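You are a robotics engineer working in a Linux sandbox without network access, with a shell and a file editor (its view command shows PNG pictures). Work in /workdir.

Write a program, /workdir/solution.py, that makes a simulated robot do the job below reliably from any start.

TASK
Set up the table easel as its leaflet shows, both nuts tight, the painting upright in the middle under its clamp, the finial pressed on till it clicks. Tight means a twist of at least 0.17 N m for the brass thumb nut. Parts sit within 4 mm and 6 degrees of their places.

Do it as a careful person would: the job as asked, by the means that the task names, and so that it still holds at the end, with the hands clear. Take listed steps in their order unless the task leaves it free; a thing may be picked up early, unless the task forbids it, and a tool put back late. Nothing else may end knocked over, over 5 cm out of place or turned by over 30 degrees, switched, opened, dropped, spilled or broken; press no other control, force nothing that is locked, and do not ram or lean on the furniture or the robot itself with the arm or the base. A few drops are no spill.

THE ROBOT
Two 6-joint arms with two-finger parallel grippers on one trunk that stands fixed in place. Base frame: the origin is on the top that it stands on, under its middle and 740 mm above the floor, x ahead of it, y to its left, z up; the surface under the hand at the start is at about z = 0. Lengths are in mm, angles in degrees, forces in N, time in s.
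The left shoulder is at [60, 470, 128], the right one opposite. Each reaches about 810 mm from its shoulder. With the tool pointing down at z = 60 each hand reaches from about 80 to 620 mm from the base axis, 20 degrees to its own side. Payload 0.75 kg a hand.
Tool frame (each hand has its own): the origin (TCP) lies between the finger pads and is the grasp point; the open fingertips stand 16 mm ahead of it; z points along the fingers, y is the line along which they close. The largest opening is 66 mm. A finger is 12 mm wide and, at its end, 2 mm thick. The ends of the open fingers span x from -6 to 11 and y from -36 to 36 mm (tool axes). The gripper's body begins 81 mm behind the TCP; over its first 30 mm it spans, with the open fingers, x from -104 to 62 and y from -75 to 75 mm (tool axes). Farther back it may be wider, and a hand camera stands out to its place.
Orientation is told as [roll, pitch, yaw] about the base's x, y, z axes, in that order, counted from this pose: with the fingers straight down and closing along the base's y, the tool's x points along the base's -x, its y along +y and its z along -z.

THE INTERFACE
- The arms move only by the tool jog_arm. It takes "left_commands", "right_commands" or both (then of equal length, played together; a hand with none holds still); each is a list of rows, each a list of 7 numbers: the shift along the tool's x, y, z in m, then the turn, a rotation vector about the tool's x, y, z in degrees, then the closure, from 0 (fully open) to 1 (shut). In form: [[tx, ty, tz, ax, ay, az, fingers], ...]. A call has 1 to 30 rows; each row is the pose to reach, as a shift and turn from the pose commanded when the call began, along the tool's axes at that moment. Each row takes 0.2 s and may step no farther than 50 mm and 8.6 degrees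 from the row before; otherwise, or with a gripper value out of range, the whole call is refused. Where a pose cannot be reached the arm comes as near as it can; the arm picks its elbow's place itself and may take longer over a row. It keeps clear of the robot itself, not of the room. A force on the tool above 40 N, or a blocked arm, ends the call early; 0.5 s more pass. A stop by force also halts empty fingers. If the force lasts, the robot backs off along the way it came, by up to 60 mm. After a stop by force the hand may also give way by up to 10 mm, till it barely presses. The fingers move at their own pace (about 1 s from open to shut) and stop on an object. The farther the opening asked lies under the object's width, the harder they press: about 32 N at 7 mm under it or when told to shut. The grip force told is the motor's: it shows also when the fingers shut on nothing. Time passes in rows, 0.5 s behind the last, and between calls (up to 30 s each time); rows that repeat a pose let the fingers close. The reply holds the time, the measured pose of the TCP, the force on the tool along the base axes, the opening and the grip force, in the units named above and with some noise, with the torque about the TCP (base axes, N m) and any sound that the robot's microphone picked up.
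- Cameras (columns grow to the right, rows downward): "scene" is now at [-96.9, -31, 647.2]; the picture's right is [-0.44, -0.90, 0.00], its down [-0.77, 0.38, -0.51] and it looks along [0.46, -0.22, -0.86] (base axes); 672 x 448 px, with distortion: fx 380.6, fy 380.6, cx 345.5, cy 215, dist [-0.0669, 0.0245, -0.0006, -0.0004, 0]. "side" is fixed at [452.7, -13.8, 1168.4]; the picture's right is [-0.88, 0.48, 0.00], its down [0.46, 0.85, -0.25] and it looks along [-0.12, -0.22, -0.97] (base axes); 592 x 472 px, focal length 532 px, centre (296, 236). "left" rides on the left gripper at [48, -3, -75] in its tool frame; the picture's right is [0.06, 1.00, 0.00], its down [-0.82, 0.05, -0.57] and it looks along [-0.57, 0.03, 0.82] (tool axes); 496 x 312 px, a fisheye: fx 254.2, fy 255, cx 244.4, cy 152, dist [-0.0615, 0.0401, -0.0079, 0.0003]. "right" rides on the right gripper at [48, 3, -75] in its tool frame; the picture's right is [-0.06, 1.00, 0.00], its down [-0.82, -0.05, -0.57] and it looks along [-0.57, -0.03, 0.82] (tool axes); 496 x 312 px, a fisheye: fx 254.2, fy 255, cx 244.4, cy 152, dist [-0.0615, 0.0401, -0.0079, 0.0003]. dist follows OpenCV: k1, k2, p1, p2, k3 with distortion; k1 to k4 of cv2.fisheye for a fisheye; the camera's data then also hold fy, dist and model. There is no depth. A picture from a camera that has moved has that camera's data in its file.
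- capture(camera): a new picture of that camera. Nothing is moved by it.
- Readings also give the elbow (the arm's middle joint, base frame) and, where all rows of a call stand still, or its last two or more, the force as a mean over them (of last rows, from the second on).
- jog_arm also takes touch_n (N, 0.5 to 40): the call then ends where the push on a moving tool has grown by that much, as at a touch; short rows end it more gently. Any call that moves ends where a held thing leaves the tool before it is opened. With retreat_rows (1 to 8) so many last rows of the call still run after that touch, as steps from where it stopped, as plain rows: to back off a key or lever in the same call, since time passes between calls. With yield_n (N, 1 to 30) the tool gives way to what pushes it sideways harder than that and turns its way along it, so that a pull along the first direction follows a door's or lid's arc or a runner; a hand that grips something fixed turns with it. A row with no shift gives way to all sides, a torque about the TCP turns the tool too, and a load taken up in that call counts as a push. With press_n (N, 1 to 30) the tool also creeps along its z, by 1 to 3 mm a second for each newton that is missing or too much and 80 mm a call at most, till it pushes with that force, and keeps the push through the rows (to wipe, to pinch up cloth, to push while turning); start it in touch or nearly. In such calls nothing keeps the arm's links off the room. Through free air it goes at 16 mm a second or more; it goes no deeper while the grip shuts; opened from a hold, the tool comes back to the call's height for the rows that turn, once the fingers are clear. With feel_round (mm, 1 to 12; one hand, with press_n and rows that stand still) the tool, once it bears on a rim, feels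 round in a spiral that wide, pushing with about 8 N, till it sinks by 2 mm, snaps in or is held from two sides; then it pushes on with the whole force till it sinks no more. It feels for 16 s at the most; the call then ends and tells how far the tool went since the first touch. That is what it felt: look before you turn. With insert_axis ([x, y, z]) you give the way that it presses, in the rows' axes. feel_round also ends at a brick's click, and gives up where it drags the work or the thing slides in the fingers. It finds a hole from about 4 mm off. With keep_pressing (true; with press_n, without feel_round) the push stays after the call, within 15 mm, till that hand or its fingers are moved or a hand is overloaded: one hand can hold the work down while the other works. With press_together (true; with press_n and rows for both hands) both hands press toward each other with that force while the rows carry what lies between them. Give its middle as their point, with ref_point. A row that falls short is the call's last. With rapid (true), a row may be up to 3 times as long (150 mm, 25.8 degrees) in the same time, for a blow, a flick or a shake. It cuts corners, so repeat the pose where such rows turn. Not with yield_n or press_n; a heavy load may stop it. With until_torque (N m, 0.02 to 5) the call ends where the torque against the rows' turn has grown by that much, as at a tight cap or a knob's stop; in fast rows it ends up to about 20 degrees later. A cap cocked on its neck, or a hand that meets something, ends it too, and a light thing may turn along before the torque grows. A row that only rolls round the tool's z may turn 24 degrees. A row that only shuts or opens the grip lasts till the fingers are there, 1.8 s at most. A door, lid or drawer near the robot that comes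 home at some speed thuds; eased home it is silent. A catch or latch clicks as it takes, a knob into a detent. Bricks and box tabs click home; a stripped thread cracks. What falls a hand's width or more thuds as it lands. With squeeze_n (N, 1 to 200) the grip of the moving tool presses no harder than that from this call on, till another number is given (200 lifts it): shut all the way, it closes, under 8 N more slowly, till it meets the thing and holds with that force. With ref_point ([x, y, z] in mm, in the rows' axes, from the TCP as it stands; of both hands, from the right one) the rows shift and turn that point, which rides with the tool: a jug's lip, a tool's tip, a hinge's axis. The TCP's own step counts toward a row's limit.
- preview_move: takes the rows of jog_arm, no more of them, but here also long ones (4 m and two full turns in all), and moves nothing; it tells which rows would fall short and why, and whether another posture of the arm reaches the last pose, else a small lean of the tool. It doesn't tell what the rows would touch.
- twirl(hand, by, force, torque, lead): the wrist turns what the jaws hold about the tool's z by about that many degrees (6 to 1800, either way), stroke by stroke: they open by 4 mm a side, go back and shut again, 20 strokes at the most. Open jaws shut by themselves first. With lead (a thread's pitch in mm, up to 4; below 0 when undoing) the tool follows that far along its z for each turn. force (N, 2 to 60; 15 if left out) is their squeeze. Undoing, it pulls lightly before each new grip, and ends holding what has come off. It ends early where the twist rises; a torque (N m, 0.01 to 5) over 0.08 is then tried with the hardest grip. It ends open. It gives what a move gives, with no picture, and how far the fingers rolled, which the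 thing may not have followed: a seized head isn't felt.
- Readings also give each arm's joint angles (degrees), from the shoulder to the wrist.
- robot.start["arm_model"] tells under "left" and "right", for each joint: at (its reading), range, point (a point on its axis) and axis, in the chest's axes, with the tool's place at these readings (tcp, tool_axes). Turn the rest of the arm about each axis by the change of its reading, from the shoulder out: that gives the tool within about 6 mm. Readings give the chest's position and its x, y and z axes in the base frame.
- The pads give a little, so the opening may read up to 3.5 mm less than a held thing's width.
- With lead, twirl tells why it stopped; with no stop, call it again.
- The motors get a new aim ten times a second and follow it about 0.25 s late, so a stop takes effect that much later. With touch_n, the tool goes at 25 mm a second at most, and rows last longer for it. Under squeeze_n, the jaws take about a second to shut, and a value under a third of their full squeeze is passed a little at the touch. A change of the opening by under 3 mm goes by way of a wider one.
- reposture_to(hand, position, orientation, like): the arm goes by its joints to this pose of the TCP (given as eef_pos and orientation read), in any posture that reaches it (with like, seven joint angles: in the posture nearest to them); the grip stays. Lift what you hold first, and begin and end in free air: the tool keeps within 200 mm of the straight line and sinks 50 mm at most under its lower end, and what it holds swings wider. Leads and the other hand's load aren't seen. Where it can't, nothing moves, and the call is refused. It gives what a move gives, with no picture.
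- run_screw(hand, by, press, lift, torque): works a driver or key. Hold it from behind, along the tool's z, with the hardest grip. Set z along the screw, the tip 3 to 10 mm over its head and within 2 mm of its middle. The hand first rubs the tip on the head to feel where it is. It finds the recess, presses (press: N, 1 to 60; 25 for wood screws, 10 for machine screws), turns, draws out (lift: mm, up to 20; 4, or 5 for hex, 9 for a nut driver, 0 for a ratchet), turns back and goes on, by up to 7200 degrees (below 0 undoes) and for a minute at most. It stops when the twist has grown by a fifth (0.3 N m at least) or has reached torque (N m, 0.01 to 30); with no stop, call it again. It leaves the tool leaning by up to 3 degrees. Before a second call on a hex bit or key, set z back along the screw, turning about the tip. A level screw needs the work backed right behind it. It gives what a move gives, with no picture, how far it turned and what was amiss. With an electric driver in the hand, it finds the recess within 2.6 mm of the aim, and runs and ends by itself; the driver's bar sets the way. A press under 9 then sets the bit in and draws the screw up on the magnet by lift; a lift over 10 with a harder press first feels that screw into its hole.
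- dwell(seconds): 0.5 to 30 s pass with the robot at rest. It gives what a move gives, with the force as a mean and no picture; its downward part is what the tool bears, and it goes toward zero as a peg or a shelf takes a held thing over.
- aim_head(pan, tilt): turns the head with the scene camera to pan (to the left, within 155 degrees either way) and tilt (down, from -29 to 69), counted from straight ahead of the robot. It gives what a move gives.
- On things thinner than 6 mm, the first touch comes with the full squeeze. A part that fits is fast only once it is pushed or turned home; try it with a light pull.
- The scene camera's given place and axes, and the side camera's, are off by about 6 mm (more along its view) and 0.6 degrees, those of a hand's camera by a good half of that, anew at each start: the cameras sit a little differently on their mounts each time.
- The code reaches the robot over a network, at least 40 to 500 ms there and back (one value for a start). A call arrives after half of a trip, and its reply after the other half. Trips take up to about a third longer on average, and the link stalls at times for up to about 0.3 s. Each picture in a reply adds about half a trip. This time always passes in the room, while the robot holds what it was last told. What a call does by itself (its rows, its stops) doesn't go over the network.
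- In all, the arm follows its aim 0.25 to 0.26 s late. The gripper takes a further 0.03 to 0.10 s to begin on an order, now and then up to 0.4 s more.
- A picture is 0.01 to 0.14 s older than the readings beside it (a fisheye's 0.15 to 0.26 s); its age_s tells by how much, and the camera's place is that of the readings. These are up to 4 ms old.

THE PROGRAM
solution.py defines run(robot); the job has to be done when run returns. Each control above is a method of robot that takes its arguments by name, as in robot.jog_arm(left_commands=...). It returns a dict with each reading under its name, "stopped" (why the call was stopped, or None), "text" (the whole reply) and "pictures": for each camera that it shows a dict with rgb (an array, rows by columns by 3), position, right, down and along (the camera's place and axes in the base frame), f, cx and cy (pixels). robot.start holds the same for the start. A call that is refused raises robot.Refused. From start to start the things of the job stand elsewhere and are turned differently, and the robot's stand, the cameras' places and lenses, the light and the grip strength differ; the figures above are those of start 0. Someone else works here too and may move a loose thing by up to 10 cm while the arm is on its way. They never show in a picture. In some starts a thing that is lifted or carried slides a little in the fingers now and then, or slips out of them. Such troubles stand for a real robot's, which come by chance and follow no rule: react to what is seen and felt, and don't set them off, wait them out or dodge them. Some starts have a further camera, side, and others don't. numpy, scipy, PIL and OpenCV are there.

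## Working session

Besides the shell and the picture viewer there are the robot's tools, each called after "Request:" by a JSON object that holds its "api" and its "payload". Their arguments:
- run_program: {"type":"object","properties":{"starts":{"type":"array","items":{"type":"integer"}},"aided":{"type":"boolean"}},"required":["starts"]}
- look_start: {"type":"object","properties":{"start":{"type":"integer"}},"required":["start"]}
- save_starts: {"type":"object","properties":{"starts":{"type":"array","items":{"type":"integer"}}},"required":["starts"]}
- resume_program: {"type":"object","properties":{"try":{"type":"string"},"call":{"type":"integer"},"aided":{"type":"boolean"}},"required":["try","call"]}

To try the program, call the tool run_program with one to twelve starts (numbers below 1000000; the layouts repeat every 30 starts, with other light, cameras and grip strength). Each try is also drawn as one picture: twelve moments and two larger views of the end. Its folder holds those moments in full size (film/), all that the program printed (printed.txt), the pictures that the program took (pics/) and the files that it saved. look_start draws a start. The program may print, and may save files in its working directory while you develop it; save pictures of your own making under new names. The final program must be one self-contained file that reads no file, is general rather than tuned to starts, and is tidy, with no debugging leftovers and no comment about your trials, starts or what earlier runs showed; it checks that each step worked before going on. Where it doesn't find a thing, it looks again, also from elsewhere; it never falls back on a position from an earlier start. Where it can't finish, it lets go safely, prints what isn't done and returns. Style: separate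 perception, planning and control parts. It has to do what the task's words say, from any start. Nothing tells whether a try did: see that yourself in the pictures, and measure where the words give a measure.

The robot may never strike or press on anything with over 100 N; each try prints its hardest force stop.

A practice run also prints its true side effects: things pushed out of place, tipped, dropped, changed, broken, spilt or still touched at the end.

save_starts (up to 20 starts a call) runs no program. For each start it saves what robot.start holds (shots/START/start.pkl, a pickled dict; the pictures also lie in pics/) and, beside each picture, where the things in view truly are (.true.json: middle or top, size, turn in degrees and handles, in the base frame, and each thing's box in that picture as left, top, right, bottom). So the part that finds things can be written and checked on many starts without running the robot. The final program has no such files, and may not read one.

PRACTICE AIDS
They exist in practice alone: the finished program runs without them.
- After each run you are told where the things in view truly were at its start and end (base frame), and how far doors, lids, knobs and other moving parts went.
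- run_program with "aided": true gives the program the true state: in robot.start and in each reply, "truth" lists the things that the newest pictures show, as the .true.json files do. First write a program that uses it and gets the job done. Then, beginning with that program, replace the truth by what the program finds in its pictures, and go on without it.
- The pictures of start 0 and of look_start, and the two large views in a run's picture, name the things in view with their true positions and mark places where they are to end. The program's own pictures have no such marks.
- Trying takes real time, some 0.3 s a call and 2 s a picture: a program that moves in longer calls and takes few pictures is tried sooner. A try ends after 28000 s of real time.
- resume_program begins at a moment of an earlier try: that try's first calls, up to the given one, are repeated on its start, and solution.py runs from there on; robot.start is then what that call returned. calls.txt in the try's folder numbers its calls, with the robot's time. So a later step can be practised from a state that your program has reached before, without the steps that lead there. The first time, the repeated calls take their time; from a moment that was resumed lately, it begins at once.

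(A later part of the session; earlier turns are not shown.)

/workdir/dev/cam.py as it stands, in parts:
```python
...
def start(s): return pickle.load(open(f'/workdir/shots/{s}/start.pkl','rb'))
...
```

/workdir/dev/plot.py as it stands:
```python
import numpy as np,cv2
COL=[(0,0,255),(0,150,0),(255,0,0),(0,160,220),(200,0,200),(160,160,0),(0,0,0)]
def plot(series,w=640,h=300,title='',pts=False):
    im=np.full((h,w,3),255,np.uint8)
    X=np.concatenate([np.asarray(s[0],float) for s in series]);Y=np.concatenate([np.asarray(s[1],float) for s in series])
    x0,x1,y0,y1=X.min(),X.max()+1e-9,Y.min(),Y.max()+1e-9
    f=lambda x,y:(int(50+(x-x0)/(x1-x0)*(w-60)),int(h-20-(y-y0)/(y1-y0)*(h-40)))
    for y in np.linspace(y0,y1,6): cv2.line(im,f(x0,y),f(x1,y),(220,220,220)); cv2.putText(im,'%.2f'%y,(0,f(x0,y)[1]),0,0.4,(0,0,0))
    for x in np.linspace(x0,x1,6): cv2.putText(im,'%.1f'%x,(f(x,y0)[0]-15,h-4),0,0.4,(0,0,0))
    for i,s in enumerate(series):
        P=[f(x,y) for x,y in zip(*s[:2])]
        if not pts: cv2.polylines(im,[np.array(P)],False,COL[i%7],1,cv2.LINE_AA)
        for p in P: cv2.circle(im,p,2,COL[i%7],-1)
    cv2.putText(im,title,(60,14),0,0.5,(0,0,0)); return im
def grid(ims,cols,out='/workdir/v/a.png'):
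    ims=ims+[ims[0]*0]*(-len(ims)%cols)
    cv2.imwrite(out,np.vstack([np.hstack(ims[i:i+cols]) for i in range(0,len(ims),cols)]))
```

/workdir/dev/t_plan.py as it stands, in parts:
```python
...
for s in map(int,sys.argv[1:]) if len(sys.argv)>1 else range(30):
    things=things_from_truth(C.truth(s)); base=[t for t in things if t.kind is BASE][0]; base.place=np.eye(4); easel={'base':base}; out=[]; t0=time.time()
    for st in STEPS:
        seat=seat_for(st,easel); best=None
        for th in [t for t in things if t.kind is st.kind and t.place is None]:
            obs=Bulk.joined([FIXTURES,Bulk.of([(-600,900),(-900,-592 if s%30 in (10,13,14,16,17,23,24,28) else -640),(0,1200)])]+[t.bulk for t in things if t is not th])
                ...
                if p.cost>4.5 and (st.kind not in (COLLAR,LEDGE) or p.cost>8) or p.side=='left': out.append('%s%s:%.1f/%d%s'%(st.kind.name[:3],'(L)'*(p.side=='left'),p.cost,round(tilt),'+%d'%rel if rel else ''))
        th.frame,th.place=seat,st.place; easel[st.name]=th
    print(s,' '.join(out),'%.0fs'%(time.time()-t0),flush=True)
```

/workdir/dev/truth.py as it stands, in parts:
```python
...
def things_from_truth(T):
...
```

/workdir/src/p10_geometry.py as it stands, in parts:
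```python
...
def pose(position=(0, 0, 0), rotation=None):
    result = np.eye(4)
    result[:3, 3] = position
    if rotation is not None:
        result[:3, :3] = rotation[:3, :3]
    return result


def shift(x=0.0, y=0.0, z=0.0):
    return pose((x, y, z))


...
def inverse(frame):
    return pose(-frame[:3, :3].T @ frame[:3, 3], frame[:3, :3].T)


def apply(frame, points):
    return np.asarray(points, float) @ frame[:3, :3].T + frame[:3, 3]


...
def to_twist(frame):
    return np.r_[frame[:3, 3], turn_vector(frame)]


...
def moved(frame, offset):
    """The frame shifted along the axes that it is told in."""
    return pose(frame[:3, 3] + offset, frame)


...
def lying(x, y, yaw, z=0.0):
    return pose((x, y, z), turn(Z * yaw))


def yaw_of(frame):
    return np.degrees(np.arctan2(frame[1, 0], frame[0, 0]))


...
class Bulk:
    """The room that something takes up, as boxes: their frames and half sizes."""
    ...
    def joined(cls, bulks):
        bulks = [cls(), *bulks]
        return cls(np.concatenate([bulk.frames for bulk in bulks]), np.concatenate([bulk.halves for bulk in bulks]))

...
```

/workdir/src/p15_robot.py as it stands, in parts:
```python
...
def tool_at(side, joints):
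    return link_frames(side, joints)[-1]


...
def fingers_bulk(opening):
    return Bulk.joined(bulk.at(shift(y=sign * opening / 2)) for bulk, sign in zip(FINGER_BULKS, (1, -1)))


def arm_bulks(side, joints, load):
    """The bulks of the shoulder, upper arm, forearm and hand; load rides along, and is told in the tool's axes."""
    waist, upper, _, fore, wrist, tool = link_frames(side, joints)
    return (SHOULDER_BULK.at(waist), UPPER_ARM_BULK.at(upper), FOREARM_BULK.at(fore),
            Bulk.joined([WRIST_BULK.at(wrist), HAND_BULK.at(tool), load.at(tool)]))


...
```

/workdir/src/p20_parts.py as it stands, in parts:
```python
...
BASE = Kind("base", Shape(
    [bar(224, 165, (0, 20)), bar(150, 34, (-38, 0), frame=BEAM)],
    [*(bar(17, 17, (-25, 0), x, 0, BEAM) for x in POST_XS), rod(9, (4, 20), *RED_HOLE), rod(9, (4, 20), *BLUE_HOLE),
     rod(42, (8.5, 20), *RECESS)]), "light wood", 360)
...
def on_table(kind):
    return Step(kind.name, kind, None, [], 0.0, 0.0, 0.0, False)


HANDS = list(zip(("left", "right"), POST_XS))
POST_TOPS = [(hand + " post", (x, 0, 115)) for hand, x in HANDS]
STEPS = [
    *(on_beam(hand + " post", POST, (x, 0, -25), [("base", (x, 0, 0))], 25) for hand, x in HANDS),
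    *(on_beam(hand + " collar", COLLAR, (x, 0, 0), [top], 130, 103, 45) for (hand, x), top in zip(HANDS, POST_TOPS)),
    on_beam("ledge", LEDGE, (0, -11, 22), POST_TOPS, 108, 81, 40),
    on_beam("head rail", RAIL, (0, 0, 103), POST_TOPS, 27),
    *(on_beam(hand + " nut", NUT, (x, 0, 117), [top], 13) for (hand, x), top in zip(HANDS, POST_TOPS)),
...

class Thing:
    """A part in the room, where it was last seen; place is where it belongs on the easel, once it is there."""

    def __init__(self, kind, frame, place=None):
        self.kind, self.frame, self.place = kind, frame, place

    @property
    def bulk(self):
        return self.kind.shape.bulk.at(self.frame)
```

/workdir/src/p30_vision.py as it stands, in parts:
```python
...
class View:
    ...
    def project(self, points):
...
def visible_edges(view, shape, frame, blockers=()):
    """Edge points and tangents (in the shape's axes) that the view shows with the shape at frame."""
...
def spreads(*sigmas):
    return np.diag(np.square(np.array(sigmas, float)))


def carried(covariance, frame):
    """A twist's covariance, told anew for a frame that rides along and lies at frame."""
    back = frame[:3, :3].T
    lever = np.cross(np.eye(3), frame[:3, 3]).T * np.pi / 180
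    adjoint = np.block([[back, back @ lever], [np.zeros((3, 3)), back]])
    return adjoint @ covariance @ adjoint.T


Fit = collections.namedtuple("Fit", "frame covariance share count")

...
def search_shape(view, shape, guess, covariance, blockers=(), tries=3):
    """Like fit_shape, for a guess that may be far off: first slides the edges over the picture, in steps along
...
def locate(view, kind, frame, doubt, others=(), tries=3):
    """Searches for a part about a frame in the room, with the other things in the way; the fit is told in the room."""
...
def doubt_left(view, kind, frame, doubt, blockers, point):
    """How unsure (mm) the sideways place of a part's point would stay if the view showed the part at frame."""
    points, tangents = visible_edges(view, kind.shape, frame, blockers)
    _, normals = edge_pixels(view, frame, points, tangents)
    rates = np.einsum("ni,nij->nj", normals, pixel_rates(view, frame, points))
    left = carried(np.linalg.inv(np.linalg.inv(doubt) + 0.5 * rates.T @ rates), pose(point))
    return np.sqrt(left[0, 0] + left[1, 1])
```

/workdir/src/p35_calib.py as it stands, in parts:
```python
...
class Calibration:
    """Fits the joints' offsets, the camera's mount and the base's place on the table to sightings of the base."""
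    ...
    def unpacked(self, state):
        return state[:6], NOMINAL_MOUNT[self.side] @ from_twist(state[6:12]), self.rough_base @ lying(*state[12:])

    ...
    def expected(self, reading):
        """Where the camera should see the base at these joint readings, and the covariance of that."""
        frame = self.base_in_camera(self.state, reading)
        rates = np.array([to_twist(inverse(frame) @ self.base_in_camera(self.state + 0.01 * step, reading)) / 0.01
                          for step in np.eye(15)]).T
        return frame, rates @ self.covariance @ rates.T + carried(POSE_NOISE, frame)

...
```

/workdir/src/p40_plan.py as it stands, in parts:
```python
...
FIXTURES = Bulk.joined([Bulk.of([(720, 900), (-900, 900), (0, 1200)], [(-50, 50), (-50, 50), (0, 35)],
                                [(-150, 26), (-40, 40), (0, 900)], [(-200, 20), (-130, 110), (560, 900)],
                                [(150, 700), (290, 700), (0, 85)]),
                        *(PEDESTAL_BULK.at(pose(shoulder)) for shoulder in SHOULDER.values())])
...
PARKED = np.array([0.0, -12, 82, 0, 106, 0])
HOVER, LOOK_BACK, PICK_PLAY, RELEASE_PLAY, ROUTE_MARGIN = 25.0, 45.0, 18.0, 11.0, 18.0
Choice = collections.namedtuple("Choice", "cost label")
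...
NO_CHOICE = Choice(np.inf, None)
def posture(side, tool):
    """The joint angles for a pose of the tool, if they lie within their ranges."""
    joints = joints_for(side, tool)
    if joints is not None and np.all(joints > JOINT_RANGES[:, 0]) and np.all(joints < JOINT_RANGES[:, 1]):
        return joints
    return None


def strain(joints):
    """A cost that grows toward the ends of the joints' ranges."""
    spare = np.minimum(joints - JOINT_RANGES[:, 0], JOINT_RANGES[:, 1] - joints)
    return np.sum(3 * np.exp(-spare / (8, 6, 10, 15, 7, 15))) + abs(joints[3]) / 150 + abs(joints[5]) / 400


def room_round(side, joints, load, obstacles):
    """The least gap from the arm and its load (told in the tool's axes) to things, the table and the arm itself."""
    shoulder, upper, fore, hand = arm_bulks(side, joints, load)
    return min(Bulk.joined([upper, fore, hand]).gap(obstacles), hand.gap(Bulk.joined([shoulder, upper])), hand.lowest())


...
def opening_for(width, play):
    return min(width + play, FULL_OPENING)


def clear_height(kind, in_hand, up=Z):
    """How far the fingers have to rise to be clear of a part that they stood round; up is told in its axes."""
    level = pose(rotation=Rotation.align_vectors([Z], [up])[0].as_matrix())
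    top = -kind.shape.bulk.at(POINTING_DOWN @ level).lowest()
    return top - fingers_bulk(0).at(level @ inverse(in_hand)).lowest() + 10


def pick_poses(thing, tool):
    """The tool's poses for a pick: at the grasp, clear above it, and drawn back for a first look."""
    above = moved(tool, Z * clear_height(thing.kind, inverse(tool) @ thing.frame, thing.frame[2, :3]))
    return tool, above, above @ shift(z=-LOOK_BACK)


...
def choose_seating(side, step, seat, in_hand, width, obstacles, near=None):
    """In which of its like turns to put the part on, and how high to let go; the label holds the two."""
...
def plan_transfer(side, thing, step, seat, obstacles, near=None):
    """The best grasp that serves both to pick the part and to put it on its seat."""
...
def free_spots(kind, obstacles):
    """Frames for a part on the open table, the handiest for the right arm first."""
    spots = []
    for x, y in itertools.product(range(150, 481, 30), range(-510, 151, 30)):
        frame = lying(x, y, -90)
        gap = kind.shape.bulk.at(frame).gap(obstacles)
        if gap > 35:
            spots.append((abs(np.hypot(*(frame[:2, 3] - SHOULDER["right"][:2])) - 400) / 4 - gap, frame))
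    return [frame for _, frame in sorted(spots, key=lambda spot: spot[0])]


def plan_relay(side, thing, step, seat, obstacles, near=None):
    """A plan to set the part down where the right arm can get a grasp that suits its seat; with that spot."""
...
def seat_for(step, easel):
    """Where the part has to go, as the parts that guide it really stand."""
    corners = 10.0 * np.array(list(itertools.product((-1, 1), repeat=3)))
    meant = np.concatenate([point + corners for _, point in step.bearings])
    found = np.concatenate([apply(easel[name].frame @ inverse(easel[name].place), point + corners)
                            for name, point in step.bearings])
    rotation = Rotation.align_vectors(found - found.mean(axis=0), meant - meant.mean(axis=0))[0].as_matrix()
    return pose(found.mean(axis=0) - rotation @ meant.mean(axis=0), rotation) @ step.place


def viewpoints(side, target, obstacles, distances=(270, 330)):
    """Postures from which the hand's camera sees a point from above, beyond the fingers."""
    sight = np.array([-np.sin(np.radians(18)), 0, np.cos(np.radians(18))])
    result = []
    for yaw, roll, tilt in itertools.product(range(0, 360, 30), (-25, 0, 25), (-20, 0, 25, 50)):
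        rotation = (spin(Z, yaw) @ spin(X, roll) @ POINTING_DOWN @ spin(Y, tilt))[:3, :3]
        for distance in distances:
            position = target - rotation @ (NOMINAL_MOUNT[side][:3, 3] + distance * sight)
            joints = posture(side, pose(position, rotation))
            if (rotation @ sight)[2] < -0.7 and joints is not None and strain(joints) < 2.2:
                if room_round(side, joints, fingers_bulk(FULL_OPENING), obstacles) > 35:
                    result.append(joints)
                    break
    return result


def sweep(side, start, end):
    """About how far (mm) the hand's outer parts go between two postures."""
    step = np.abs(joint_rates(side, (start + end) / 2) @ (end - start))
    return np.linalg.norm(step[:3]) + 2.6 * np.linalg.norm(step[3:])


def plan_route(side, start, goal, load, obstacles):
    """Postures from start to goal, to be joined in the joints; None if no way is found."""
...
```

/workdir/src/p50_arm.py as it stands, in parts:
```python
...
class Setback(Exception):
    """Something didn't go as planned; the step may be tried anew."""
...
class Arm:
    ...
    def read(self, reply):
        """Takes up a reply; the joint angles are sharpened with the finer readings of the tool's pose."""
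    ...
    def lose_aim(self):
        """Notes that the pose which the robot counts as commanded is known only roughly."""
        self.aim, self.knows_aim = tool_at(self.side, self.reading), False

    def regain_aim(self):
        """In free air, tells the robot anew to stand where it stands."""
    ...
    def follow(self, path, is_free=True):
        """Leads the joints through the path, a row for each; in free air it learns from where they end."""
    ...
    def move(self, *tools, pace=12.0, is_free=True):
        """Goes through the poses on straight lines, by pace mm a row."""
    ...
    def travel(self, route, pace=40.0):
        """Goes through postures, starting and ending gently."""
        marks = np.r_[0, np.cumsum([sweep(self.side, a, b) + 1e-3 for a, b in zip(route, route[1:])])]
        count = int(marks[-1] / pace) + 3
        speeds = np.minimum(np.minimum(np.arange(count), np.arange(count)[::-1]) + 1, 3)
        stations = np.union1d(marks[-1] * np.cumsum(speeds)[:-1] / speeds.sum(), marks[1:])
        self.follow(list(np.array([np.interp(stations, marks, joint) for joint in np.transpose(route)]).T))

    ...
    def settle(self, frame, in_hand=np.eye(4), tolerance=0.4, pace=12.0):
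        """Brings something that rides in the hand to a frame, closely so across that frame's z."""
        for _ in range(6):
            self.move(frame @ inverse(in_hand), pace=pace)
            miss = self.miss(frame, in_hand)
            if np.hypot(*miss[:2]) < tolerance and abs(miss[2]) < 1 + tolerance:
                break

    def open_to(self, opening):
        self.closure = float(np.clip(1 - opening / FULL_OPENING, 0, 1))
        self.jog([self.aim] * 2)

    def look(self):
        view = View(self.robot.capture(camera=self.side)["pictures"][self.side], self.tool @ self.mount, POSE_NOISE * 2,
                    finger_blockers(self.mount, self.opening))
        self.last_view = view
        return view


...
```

```bash
cd /workdir; python3 - <<'E'
p='/workdir/src/p20_parts.py'; s=open(p).read()
a=s.index("class Thing:")
s=s[:a]+'''class Thing:
    """A part in the room, where it was last seen. Once it is on the easel, step tells where it belongs."""

    def __init__(self, kind, frame):
        self.kind, self.frame, self.step = kind, frame, None

    @property
    def bulk(self):
        return self.kind.shape.bulk.at(self.frame)
'''
s=s.replace("HANDS = list(zip","BASE_STEP = on_table(BASE)._replace(place=np.eye(4))\nHANDS = list(zip")
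open(p,'w').write(s)
p='/workdir/src/p40_plan.py'; s=open(p).read()
s=s.replace("inverse(easel[name].place)","inverse(easel[name].step.place)").replace("range(150, 481, 30)","range(150, 421, 30)")
s=s.replace('''def viewpoints(''','''def choose_lookout(side, step, seat, in_hand, load, easel, lens, obstacles):
    """A pose near the one above the seat from which the guiding parts show best past the held one."""
    best = NO_CHOICE
    for x, y in ((0, 0), (0, -35), (0, 35), (-35, 0), (35, 0), (0, -60), (0, 60)):
        tool = moved(seat, step_axes(step, easel) @ (x, y, step.entry + HOVER)) @ inverse(in_hand)
        joints = posture(side, tool)
        if joints is None or room_round(side, joints, load, obstacles) < 9:
            continue
        to_camera = inverse(tool @ NOMINAL_MOUNT[side])
        cost = np.hypot(x, y) / 500 + strain(joints) / 30
        for name, point in step.bearings:
            guide = easel[name]
            blockers = [(thing.kind.shape, to_camera @ thing.frame) for thing in easel.values() if thing is not guide]
            blockers += [(step.kind.shape, inverse(NOMINAL_MOUNT[side]) @ in_hand), *lens.blockers]
            cost += doubt_left(lens, guide.kind, to_camera @ guide.frame, PLAY, blockers, apply(inverse(guide.step.place), point))
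        if cost < best.cost:
            best = Choice(cost, tool)
    return best


def step_axes(step, easel):
    """The easel's axes at a step's place."""
    return (easel["base"].frame @ step.place)[:3, :3]


def viewpoints(''')
open(p,'w').write(s)
p='/workdir/src/p30_vision.py'; s=open(p).read()
s=s.replace('''Fit = collections''','''ROUGH, FINE = spreads(10, 10, 0.3, 0.2, 0.2, 7), spreads(2, 2, 0.3, 0.2, 0.2, 2)
PLAY, STUCK = spreads(0.7, 0.7, 0.4, 1.2, 1.2, 1.5), spreads(1, 1, 9, 2, 2, 2)
SLIP = spreads(2.5, 0.5, 3, 1.5, 4, 1.2)
"""Covariances: of a part on the table, seen from afar and from near; of one on the easel, seated or maybe not;
and of one in the fingers, told in the tool's axes at the pinch."""

Fit = collections''')
open(p,'w').write(s)
for f in ('t_plan','t_why'):
    p='/workdir/dev/%s.py'%f; s=open(p).read()
    s=s.replace("base.place=np.eye(4)","base.step=BASE_STEP").replace("t.place is None","t.step is None").replace("th.frame,th.place=seat,st.place","th.frame,th.step=seat,st")
    open(p,'w').write(s)
E
cat > src/p60_job.py <<'E'
# ----------------------------------------------------------------------------
# Control: the job, step by step
# ----------------------------------------------------------------------------
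SEARCH_RING = [(0, 0)] + [(radius * np.cos(angle), radius * np.sin(angle))
                          for radius, count in ((1.2, 4), (2.4, 8)) for angle in np.arange(count) * 2 * np.pi / count]


class Job:
    def __init__(self, robot):
        self.robot = robot
        self.arms = {side: Arm(robot, side) for side in SIDES}
        self.fixtures, self.things, self.easel = FIXTURES, [], {}

    def others(self, *but):
        return [thing for thing in self.things if thing not in but]

    def obstacles(self, arm, but=None):
        """What is in an arm's way; the other arm counts as parked."""
        other = next(side for side in SIDES if side != arm.side)
        return Bulk.joined([self.fixtures, *arm_bulks(other, PARKED, fingers_bulk(FULL_OPENING)),
                            *(thing.bulk for thing in self.others(arm.held, but))])

    def go(self, arm, joints):
        if joints is None:
            raise Setback("a pose is out of reach")
        arm.regain_aim()
        route = plan_route(arm.side, arm.joints, joints, arm.load, self.obstacles(arm))
        if route is None:
            raise Setback("no free way was found")
        arm.travel(route)
        if np.abs(arm.joints - joints).max() > 2.5:
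            arm.lose_aim()
            raise Setback("the arm fell short")

    def park(self, arm):
        if np.abs(arm.joints - PARKED).max() > 3:
            self.go(arm, PARKED)

    def use(self, side):
        """Makes an arm ready for work, with the other one out of its way."""
        arm = self.arms[side]
        self.park(next(other for other in self.arms.values() if other is not arm))
        if not arm.is_calibrated:
            self.calibrate(arm)
        return arm

    def prepare(self):
        for arm in self.arms.values():
            arm.regain_aim()
            arm.closure = 0.0
            raised = next(raised for raised in (arm.joints + (0, -shoulder, -elbow, 0, shoulder + elbow, 0)
                                                for shoulder, elbow in np.linspace((0, 0), (30, 20), 16))
                          if tool_at(arm.side, raised)[2, 3] > 300)
            arm.travel([arm.joints, np.clip(raised, *JOINT_RANGES.T), PARKED])
        self.survey()
        self.easel["base"] = next(thing for thing in self.things if thing.kind is BASE)
        self.easel["base"].step = BASE_STEP

    def calibrate(self, arm):
        """Looks at the base from the postures in which the arm is least sure of its camera."""
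        base, is_first = self.easel["base"], not any(other.is_calibrated for other in self.arms.values())
        calibration = Calibration(arm.side, base.frame, (9, 9, 2) if is_first else (0.7, 0.7, 0.15))
        postures = viewpoints(arm.side, apply(base.frame, 20 * Z), self.obstacles(arm))

        def worth(joints):
            doubt = np.linalg.slogdet(calibration.expected(joints - arm.offsets)[1])[1]
            return doubt - sweep(arm.side, arm.joints, joints) / 250 - strain(joints)

        arm.closure = 0.0
        for _ in range(min(12, len(postures))):
            self.go(arm, postures.pop(int(np.argmax([worth(joints) for joints in postures]))))
            if calibration.add(arm.look(), arm.reading, self.others(base)):
                arm.offsets, arm.mount, frame = calibration.unpacked(calibration.state)
                if is_first:
                    base.frame = frame
            if len(calibration.sightings) == 6 and calibration.fingers:
                arm.is_calibrated = True
                return
        raise Setback("the base wasn't seen well enough to calibrate the %s arm" % arm.side)

    def choose_work(self, step):
        """The loose part that is easiest to bring to the step's seat, its plan, and a spot if it must be relayed."""
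        seat, options = seat_for(step, self.easel), []
        loose = [thing for thing in self.things if thing.kind is step.kind and thing.step is None]
        for is_relay, side in ((False, "right"), (False, "left"), (True, "right"), (True, "left")):
            extra = 3.5 * is_relay + 1.5 * (side == "left")
            for thing in loose:
                if min((option[0] for option in options), default=np.inf) > extra + 2 + step.slide / 10:
                    plan, spot = self.plan(side, thing, step, seat, is_relay)
                    options.append((plan.cost + extra, thing, plan, spot))
        cost, thing, plan, spot = min(options, key=lambda option: option[0], default=(np.inf, None, None, None))
        if cost == np.inf:
            raise Setback("no grasp was found" if loose else "the part wasn't found")
        return thing, plan, spot

    def plan(self, side, thing, step, seat, is_relay, near=None):
        obstacles = self.obstacles(self.arms[side], thing)
        if is_relay:
            return plan_relay(side, thing, step, seat, obstacles, near)
        return plan_transfer(side, thing, step, seat, obstacles, near), None

    def sight(self, arm, thing, doubt):
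        fit = locate(arm.look(), thing.kind, thing.frame, doubt, self.others(thing), tries=6)
        if fit.share < 0.55:
            raise Setback("the part isn't where it was seen")
        thing.frame = fit.frame

    def fetch(self, step):
        """Gets a part for the step into a hand, by way of a spot on the table if need be; tells that arm."""
        for _ in range(3):
            thing, plan, spot = self.choose_work(step)
            arm = self.use(plan.side)
            arm.closure = 1 - opening_for(plan.grasp.width, PICK_PLAY) / FULL_OPENING
            self.go(arm, posture(arm.side, pick_poses(thing, plan.tool)[2]))
            self.sight(arm, thing, ROUGH)
            plan, spot = self.plan(arm.side, thing, step, seat_for(step, self.easel), spot is not None, arm.tool)
            if plan.grasp is None:
                continue
            self.pick(arm, thing, plan)
            if spot is None:
                return arm
            self.set_down(arm, spot)
        raise Setback("no grasp was found")

    def pick(self, arm, thing, plan):
        in_part = inverse(thing.frame) @ plan.tool
        arm.closure = 1 - opening_for(plan.grasp.width, PICK_PLAY) / FULL_OPENING
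        self.go(arm, posture(arm.side, pick_poses(thing, plan.tool)[1]))
        self.sight(arm, thing, FINE)
        tool, above, _ = pick_poses(thing, thing.frame @ in_part)
        arm.move(above, moved(tool, 5 * Z), pace=9)
        if np.linalg.norm(arm.miss(tool)[:3]) > 10:
            arm.move(above, is_free=False)
            raise Setback("the fingers met something on their way down")
        arm.settle(tool, tolerance=0.9, pace=4)
        arm.open_to(0)
        if not -4.5 < arm.opening - plan.grasp.width < 2:
            arm.open_to(opening_for(plan.grasp.width, PICK_PLAY))
            arm.move(above)
            raise Setback("the fingers didn't close on the part")
        arm.held, arm.in_hand, arm.width = thing, inverse(in_part), plan.grasp.width
        arm.move(moved(tool, 8 * Z), pace=4, is_free=False)
        arm.move(moved(tool, (45 + thing.frame[2, 3]) * Z), pace=8)

    def measure_held(self, arm, view):
        """Finds how the part really sits in the fingers."""
        to_camera = inverse(arm.mount)
        doubt = carried(SLIP, pose(-PINCH) @ arm.in_hand)
        fit = search_shape(view, arm.held.kind.shape, to_camera @ arm.in_hand, doubt, view.blockers, tries=5)
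        if fit.share < 0.45:
            raise Setback("the part wasn't seen in the fingers")
        arm.in_hand = arm.mount @ fit.frame
        arm.held.frame = arm.tool @ arm.in_hand

    def measure_easel(self, view, names):
        """Finds the base anew in a picture, and then the named parts on it."""
        base = self.easel["base"]
        level = lying(*base.frame[:2, 3], yaw_of(base.frame))
        fit = locate(view, BASE, level, spreads(1, 1, 0.1, 0.05, 0.05, 0.4), self.others(base))
        if fit.share > 0.55 and fit.count > 60:
            change = fit.frame @ inverse(base.frame)
            for thing in self.easel.values():
                thing.frame = change @ thing.frame
        for thing in (self.easel[name] for name in names if name != "base"):
            fit = locate(view, thing.kind, seat_for(thing.step, self.easel), PLAY, self.others(thing))
            if fit.share > 0.45:
                thing.frame = fit.frame

    def seating(self, arm, step, seat):
        choice = choose_seating(arm.side, step, seat, arm.in_hand, arm.width, self.obstacles(arm), arm.tool)
        if choice.label is None:
            raise Setback("the part can't be seated as it is held")
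        return choice.label

    def bring(self, arm, step):
        """Takes the held part to just above where it goes on; tells its seat and the height to let go at."""
        seat = seat_for(step, self.easel)
        like, release = choose_seating(arm.side, step, seat, arm.in_hand, arm.width, self.obstacles(arm)).label
        lookout = choose_lookout(arm.side, step, seat @ like, arm.in_hand, arm.load, self.easel, arm.last_view, self.obstacles(arm))
        self.go(arm, posture(arm.side, seat @ shift(z=step.entry + HOVER) @ like @ inverse(arm.in_hand) if lookout.label is None else lookout.label))
        view = arm.look()
        self.measure_held(arm, view)
        self.measure_easel(view, [name for name, _ in step.bearings])
        seat = seat_for(step, self.easel)
        like, release = self.seating(arm, step, seat)
        arm.move(*(seat @ shift(z=height) @ like @ inverse(arm.in_hand) for height in (step.entry + HOVER, step.entry + 6)), pace=10)
        return seat, like, release

    def lower(self, arm, seat, top, bottom):
        """Slides the held part down its seat's z; where it lands on a rim, it is lifted and tried a little aside."""
        hand, ring = inverse(arm.in_hand), iter(SEARCH_RING)
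        aside = next(ring)
        arm.settle(seat @ shift(z=top + 3), arm.in_hand, pace=7)
        height = top + 3
        while True:
            aim = max(height - 11, bottom - 3)
            arm.move(seat @ shift(*aside, aim) @ hand, pace=3.5, is_free=False)
            height = arm.miss(seat, arm.in_hand)[2]
            if aim == bottom - 3 and height < bottom + 2.5:
                return
            if height > aim + 5:
                aside = next(ring, None)
                if aside is None:
                    raise Setback("the part doesn't go on")
                height += 3
                arm.settle(seat @ shift(*aside, height), arm.in_hand, tolerance=0.5)

    def let_go(self, arm, seat, clear):
        """Opens the fingers and draws them off along the seat's z, till they are so high above it."""
        thing, hand = arm.held, inverse(arm.in_hand)
        clear = max(clear, clear_height(thing.kind, arm.in_hand))
        arm.closure = 1 - opening_for(arm.width, RELEASE_PLAY) / FULL_OPENING
        arm.held = None
        arm.follow([arm.joints] * 3, is_free=False)
        thing.frame = seat
        arm.move(seat @ shift(z=clear) @ hand, pace=9)

    def set_down(self, arm, spot):
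        step = on_table(arm.held.kind)
        like, _ = self.seating(arm, step, spot)
        self.go(arm, posture(arm.side, spot @ shift(z=HOVER) @ like @ inverse(arm.in_hand)))
        self.measure_held(arm, arm.look())
        self.lower(arm, spot @ like, 3, 0)
        self.let_go(arm, spot @ like, HOVER)

    def check_seated(self, arm, thing):
        view = arm.look()
        seat = seat_for(thing.step, self.easel)
        fit = locate(view, thing.kind, seat, STUCK, self.others(thing), tries=6)
        return fit, to_twist(inverse(seat) @ fit.frame)

    def mount(self, step):
        arm = self.fetch(step)
        thing = arm.held
        seat, like, release = self.bring(arm, step)
        self.lower(arm, seat @ like, step.gate, release)
        self.let_go(arm, seat @ like, step.entry + HOVER)
        thing.step = step._replace(place=step.place @ like)
        self.easel[step.name] = thing
        self.check_seated(arm, thing)
E
cat > dev/wrap.py <<'E'
"""Development harness: logging, overlays, checkpoints."""
import lib as L, pickle, time, os, traceback, numpy as np, cv2
from lib import *
class Proxy:
    def __init__(s,robot,n=0): s.r,s.n,s.start,s.t,s.truth=robot,n,robot.start,robot.start.get('t',0),robot.start.get('truth')
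    def __getattr__(s,name):
        f=getattr(s.r,name)
        if name=='Refused': return f
        def call(**k):
            s.n+=1; r=f(**k); s.t=r.get('t',s.t); s.last=r
            if r.get('truth') and r.get('pictures'): s.truth=r['truth']
            extra=[l for l in r['text'].split('\n') if l.strip() and not any(l.startswith(w) for w in ('t:','left_','right_','chest','head pan'))]
            if extra and name not in('capture','aim_head'): log('   reply',name,' / '.join(extra)[:400])
            return r
        return call
P=None; FILE=None
def log(*a):
    global FILE
    if FILE is None: FILE=open('log.txt','w')
    print('[%d %.0fs]'%(P.n,P.t),*[np.round(x,1) if isinstance(x,np.ndarray) else round(float(x),2) if isinstance(x,(float,np.floating)) else x for x in a],file=FILE,flush=True)
def kindof(shape): return next((k.name for k in vars(L).values() if isinstance(k,Kind) and k.shape is shape),'fingers')
VIEWS=[]
def flush():
    while VIEWS:
        n,v,items=VIEWS.pop(0)
        im=cv2.resize((255*(v.rgb[:,:,::-1]/255)**.8).astype(np.uint8),None,fx=2,fy=2,interpolation=cv2.INTER_CUBIC)
        for i,(sh,fr,bl) in enumerate(items):
            Q,_=visible_edges(v,sh,fr,bl)
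            if len(Q):
                for u in (v.project(apply(fr,Q))+.5)*2-.5: cv2.circle(im,(int(u[0]*16),int(u[1]*16)),13,[(255,0,0),(0,0,255),(0,200,0),(255,0,255),(255,255,0)][i%5],-1,cv2.LINE_AA,4)
        cv2.imwrite('dbg_%03d.jpg'%n,im[::-1,::-1] if v.fisheye else im,[cv2.IMWRITE_JPEG_QUALITY,92])
def install():
    s0=L.search_shape
    def search(view,shape,guess,cov,blockers=(),tries=3,**k):
        f=s0(view,shape,guess,cov,blockers,tries,**k)
        if getattr(L,'QUIET',False): return f
        if not VIEWS or VIEWS[-1][1] is not view: flush(); VIEWS.append((P.n,view,[]))
        VIEWS[-1][2].append((shape,f.frame,blockers))
        if shape is not OPEN_FINGERS: log('   fit',kindof(shape),'%.2f/%d'%(f.share,f.count),to_twist(inverse(guess)@f.frame))
        return f
    L.search_shape=search
    def traced(cls,name,show):
        f=getattr(cls,name)
        def g(self,*a,**k):
            r=f(self,*a,**k); show(self,r,*a,**k); return r
        setattr(cls,name,g)
    traced(Job,'choose_work',lambda j,r,st:log(' work',r[0].frame[:3,3],r[1].side,'cost',r[1].cost,'tilt',np.degrees(np.arctan2(r[1].grasp.tool[2,0],-r[1].grasp.tool[2,2])),'w',r[1].grasp.width,'relay' if r[2] is not None else ''))
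    traced(Job,'calibrate',lambda j,r,arm:log(' calibrated',arm.offsets,to_twist(inverse(NOMINAL_MOUNT[arm.side])@arm.mount),j.easel['base'].frame[:3,3],yaw_of(j.easel['base'].frame)))
    traced(Job,'pick',lambda j,r,arm,th,plan:log(' picked',arm.opening,'q',arm.joints.round()))
    traced(Job,'bring',lambda j,r,arm,st:log(' brought; release',r[2],'q',arm.joints.round()))
    m0=Arm.miss
    def miss(self,frame,in_hand=np.eye(4)):
        r=m0(self,frame,in_hand)
        if self.held: log('     miss',r,'F',np.array(self.reply[self.side+'_force']).round(),self.opening)
        return r
    Arm.miss=miss
def save(job,i):
    KINDS={id(k):n for n,k in vars(L).items() if isinstance(k,Kind)}
    class Pk(pickle.Pickler):
        def persistent_id(s,o):
            if o is P: return 'robot'
            if isinstance(o,Kind): return KINDS[id(o)]
    for a in job.arms.values(): a.heard=''
    with open('ck_%s.pkl'%i,'wb') as f: Pk(f).dump((P.n,job))
    log('== checkpoint',i)
def load(robot,path):
    global P
    P=Proxy(robot)
    class Up(pickle.Unpickler):
        def persistent_load(s,n): return P if n=='robot' else getattr(L,n)
    P.n,job=Up(open(path,'rb')).load(); return job
def begin(robot):
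    global P
    P=Proxy(robot); return Job(P)
def aided_survey(job):
    from truth import things_from_truth
    P.aim_head(pan=-28,tilt=58); P.capture(camera='scene'); T=list(P.truth)+list(P.start['truth']); rng=np.random.default_rng(0)
    job.things=things_from_truth(T)
    for t in job.things: t.frame=t.frame@lying(*rng.normal(size=3)*(4,4,2))
    y=-592 if max(t.frame[1,3] for t in job.things if t.kind is BASE)>-190 else -640
    job.fixtures=Bulk.joined([FIXTURES,Bulk.of([(-600,900),(-900,y),(0,1200)])])
def steps(job,a,b):
    try:
        for i in range(a,b):
            log('STEP',i,STEPS[i].name); job.mount(STEPS[i]); save(job,i+1)
    except Exception: log(traceback.format_exc()[-900:])
    flush(); print('cpu %.0f'%time.process_time())
E
cat > solution.py <<'E'
import sys; sys.path.insert(0,'/workdir/dev')
import wrap as W
from lib import *
def run(robot):
    W.install(); Job.survey=W.aided_survey
    job=W.begin(robot); job.prepare(); job.use('right'); W.save(job,0)
    W.steps(job,0,6)
E
python3 -c "import solution"
```

```text
(no output)
```

Request:
{"api": "run_program", "payload": {"starts": [2], "aided": true}}

```text
start 2: the program ran to its end; ended at 229 s after 149 calls; force stops 0; side effects: ez collar0 is still touched; picture: runs/013_start2/film.png
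truly, at the start (base frame, mm): easel base middle [261.0, -224.0, 28.0], turned -84.0 degrees; easel post middle [338.0, -398.0, 84.0], turned -89.0 degrees; square collar middle [351.0, -59.0, 11.0], turned -111.0 degrees; easel post middle [393.0, -397.0, 84.0], turned -89.0 degrees; square collar middle [303.0, -51.0, 11.0], turned -103.0 degrees; canvas ledge middle [162.0, 0.0, 8.0], turned -109.0 degrees; head rail middle [275.0, 50.0, 7.0], turned -83.0 degrees; easel mast middle [448.0, -395.0, 106.0], turned -89.0 degrees; tulip painting middle [453.0, -41.0, 83.0], turned -78.0 degrees; canvas clamp middle [363.0, 103.0, 10.0], turned -79.0 degrees; water dipper middle [496.0, -494.0, 19.0], turned -119.0 degrees; short round brush middle [243.0, -400.0, 70.0], turned -89.0 degrees; short round brush middle [288.0, -399.0, 70.0], turned -89.0 degrees; brass thumb nut middle [216.0, -469.0, 7.0], turned -22.0 degrees; brass thumb nut middle [279.0, -510.0, 7.0], turned 2.0 degrees; wooden finial middle [386.0, -476.0, 11.0], turned 21.0 degrees
truly, at the end (base frame, mm): easel base middle [261.0, -224.0, 28.0], turned -84.0 degrees; easel post middle [297.0, -170.0, 57.0], turned -84.0 degrees; square collar middle [282.0, -174.0, 79.0], turned -85.0 degrees; easel post middle [298.0, -271.0, 105.0], turned -84.0 degrees; square collar middle [303.0, -51.0, 11.0], turned -103.0 degrees; canvas ledge middle [162.0, 0.0, 8.0], turned -109.0 degrees; head rail middle [275.0, 50.0, 7.0], turned -83.0 degrees; easel mast middle [448.0, -395.0, 106.0], turned -89.0 degrees; tulip painting middle [453.0, -41.0, 83.0], turned -78.0 degrees; canvas clamp middle [363.0, 103.0, 10.0], turned -79.0 degrees; water dipper middle [496.0, -494.0, 19.0], turned -119.0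 degrees; short round brush middle [243.0, -400.0, 70.0], turned -89.0 degrees; short round brush middle [288.0, -399.0, 70.0], turned -89.0 degrees; brass thumb nut middle [216.0, -469.0, 7.0], turned -22.0 degrees; brass thumb nut middle [279.0, -510.0, 7.0], turned 2.0 degrees; wooden finial middle [386.0, -476.0, 11.0], turned 21.0 degrees
cpu 23
```

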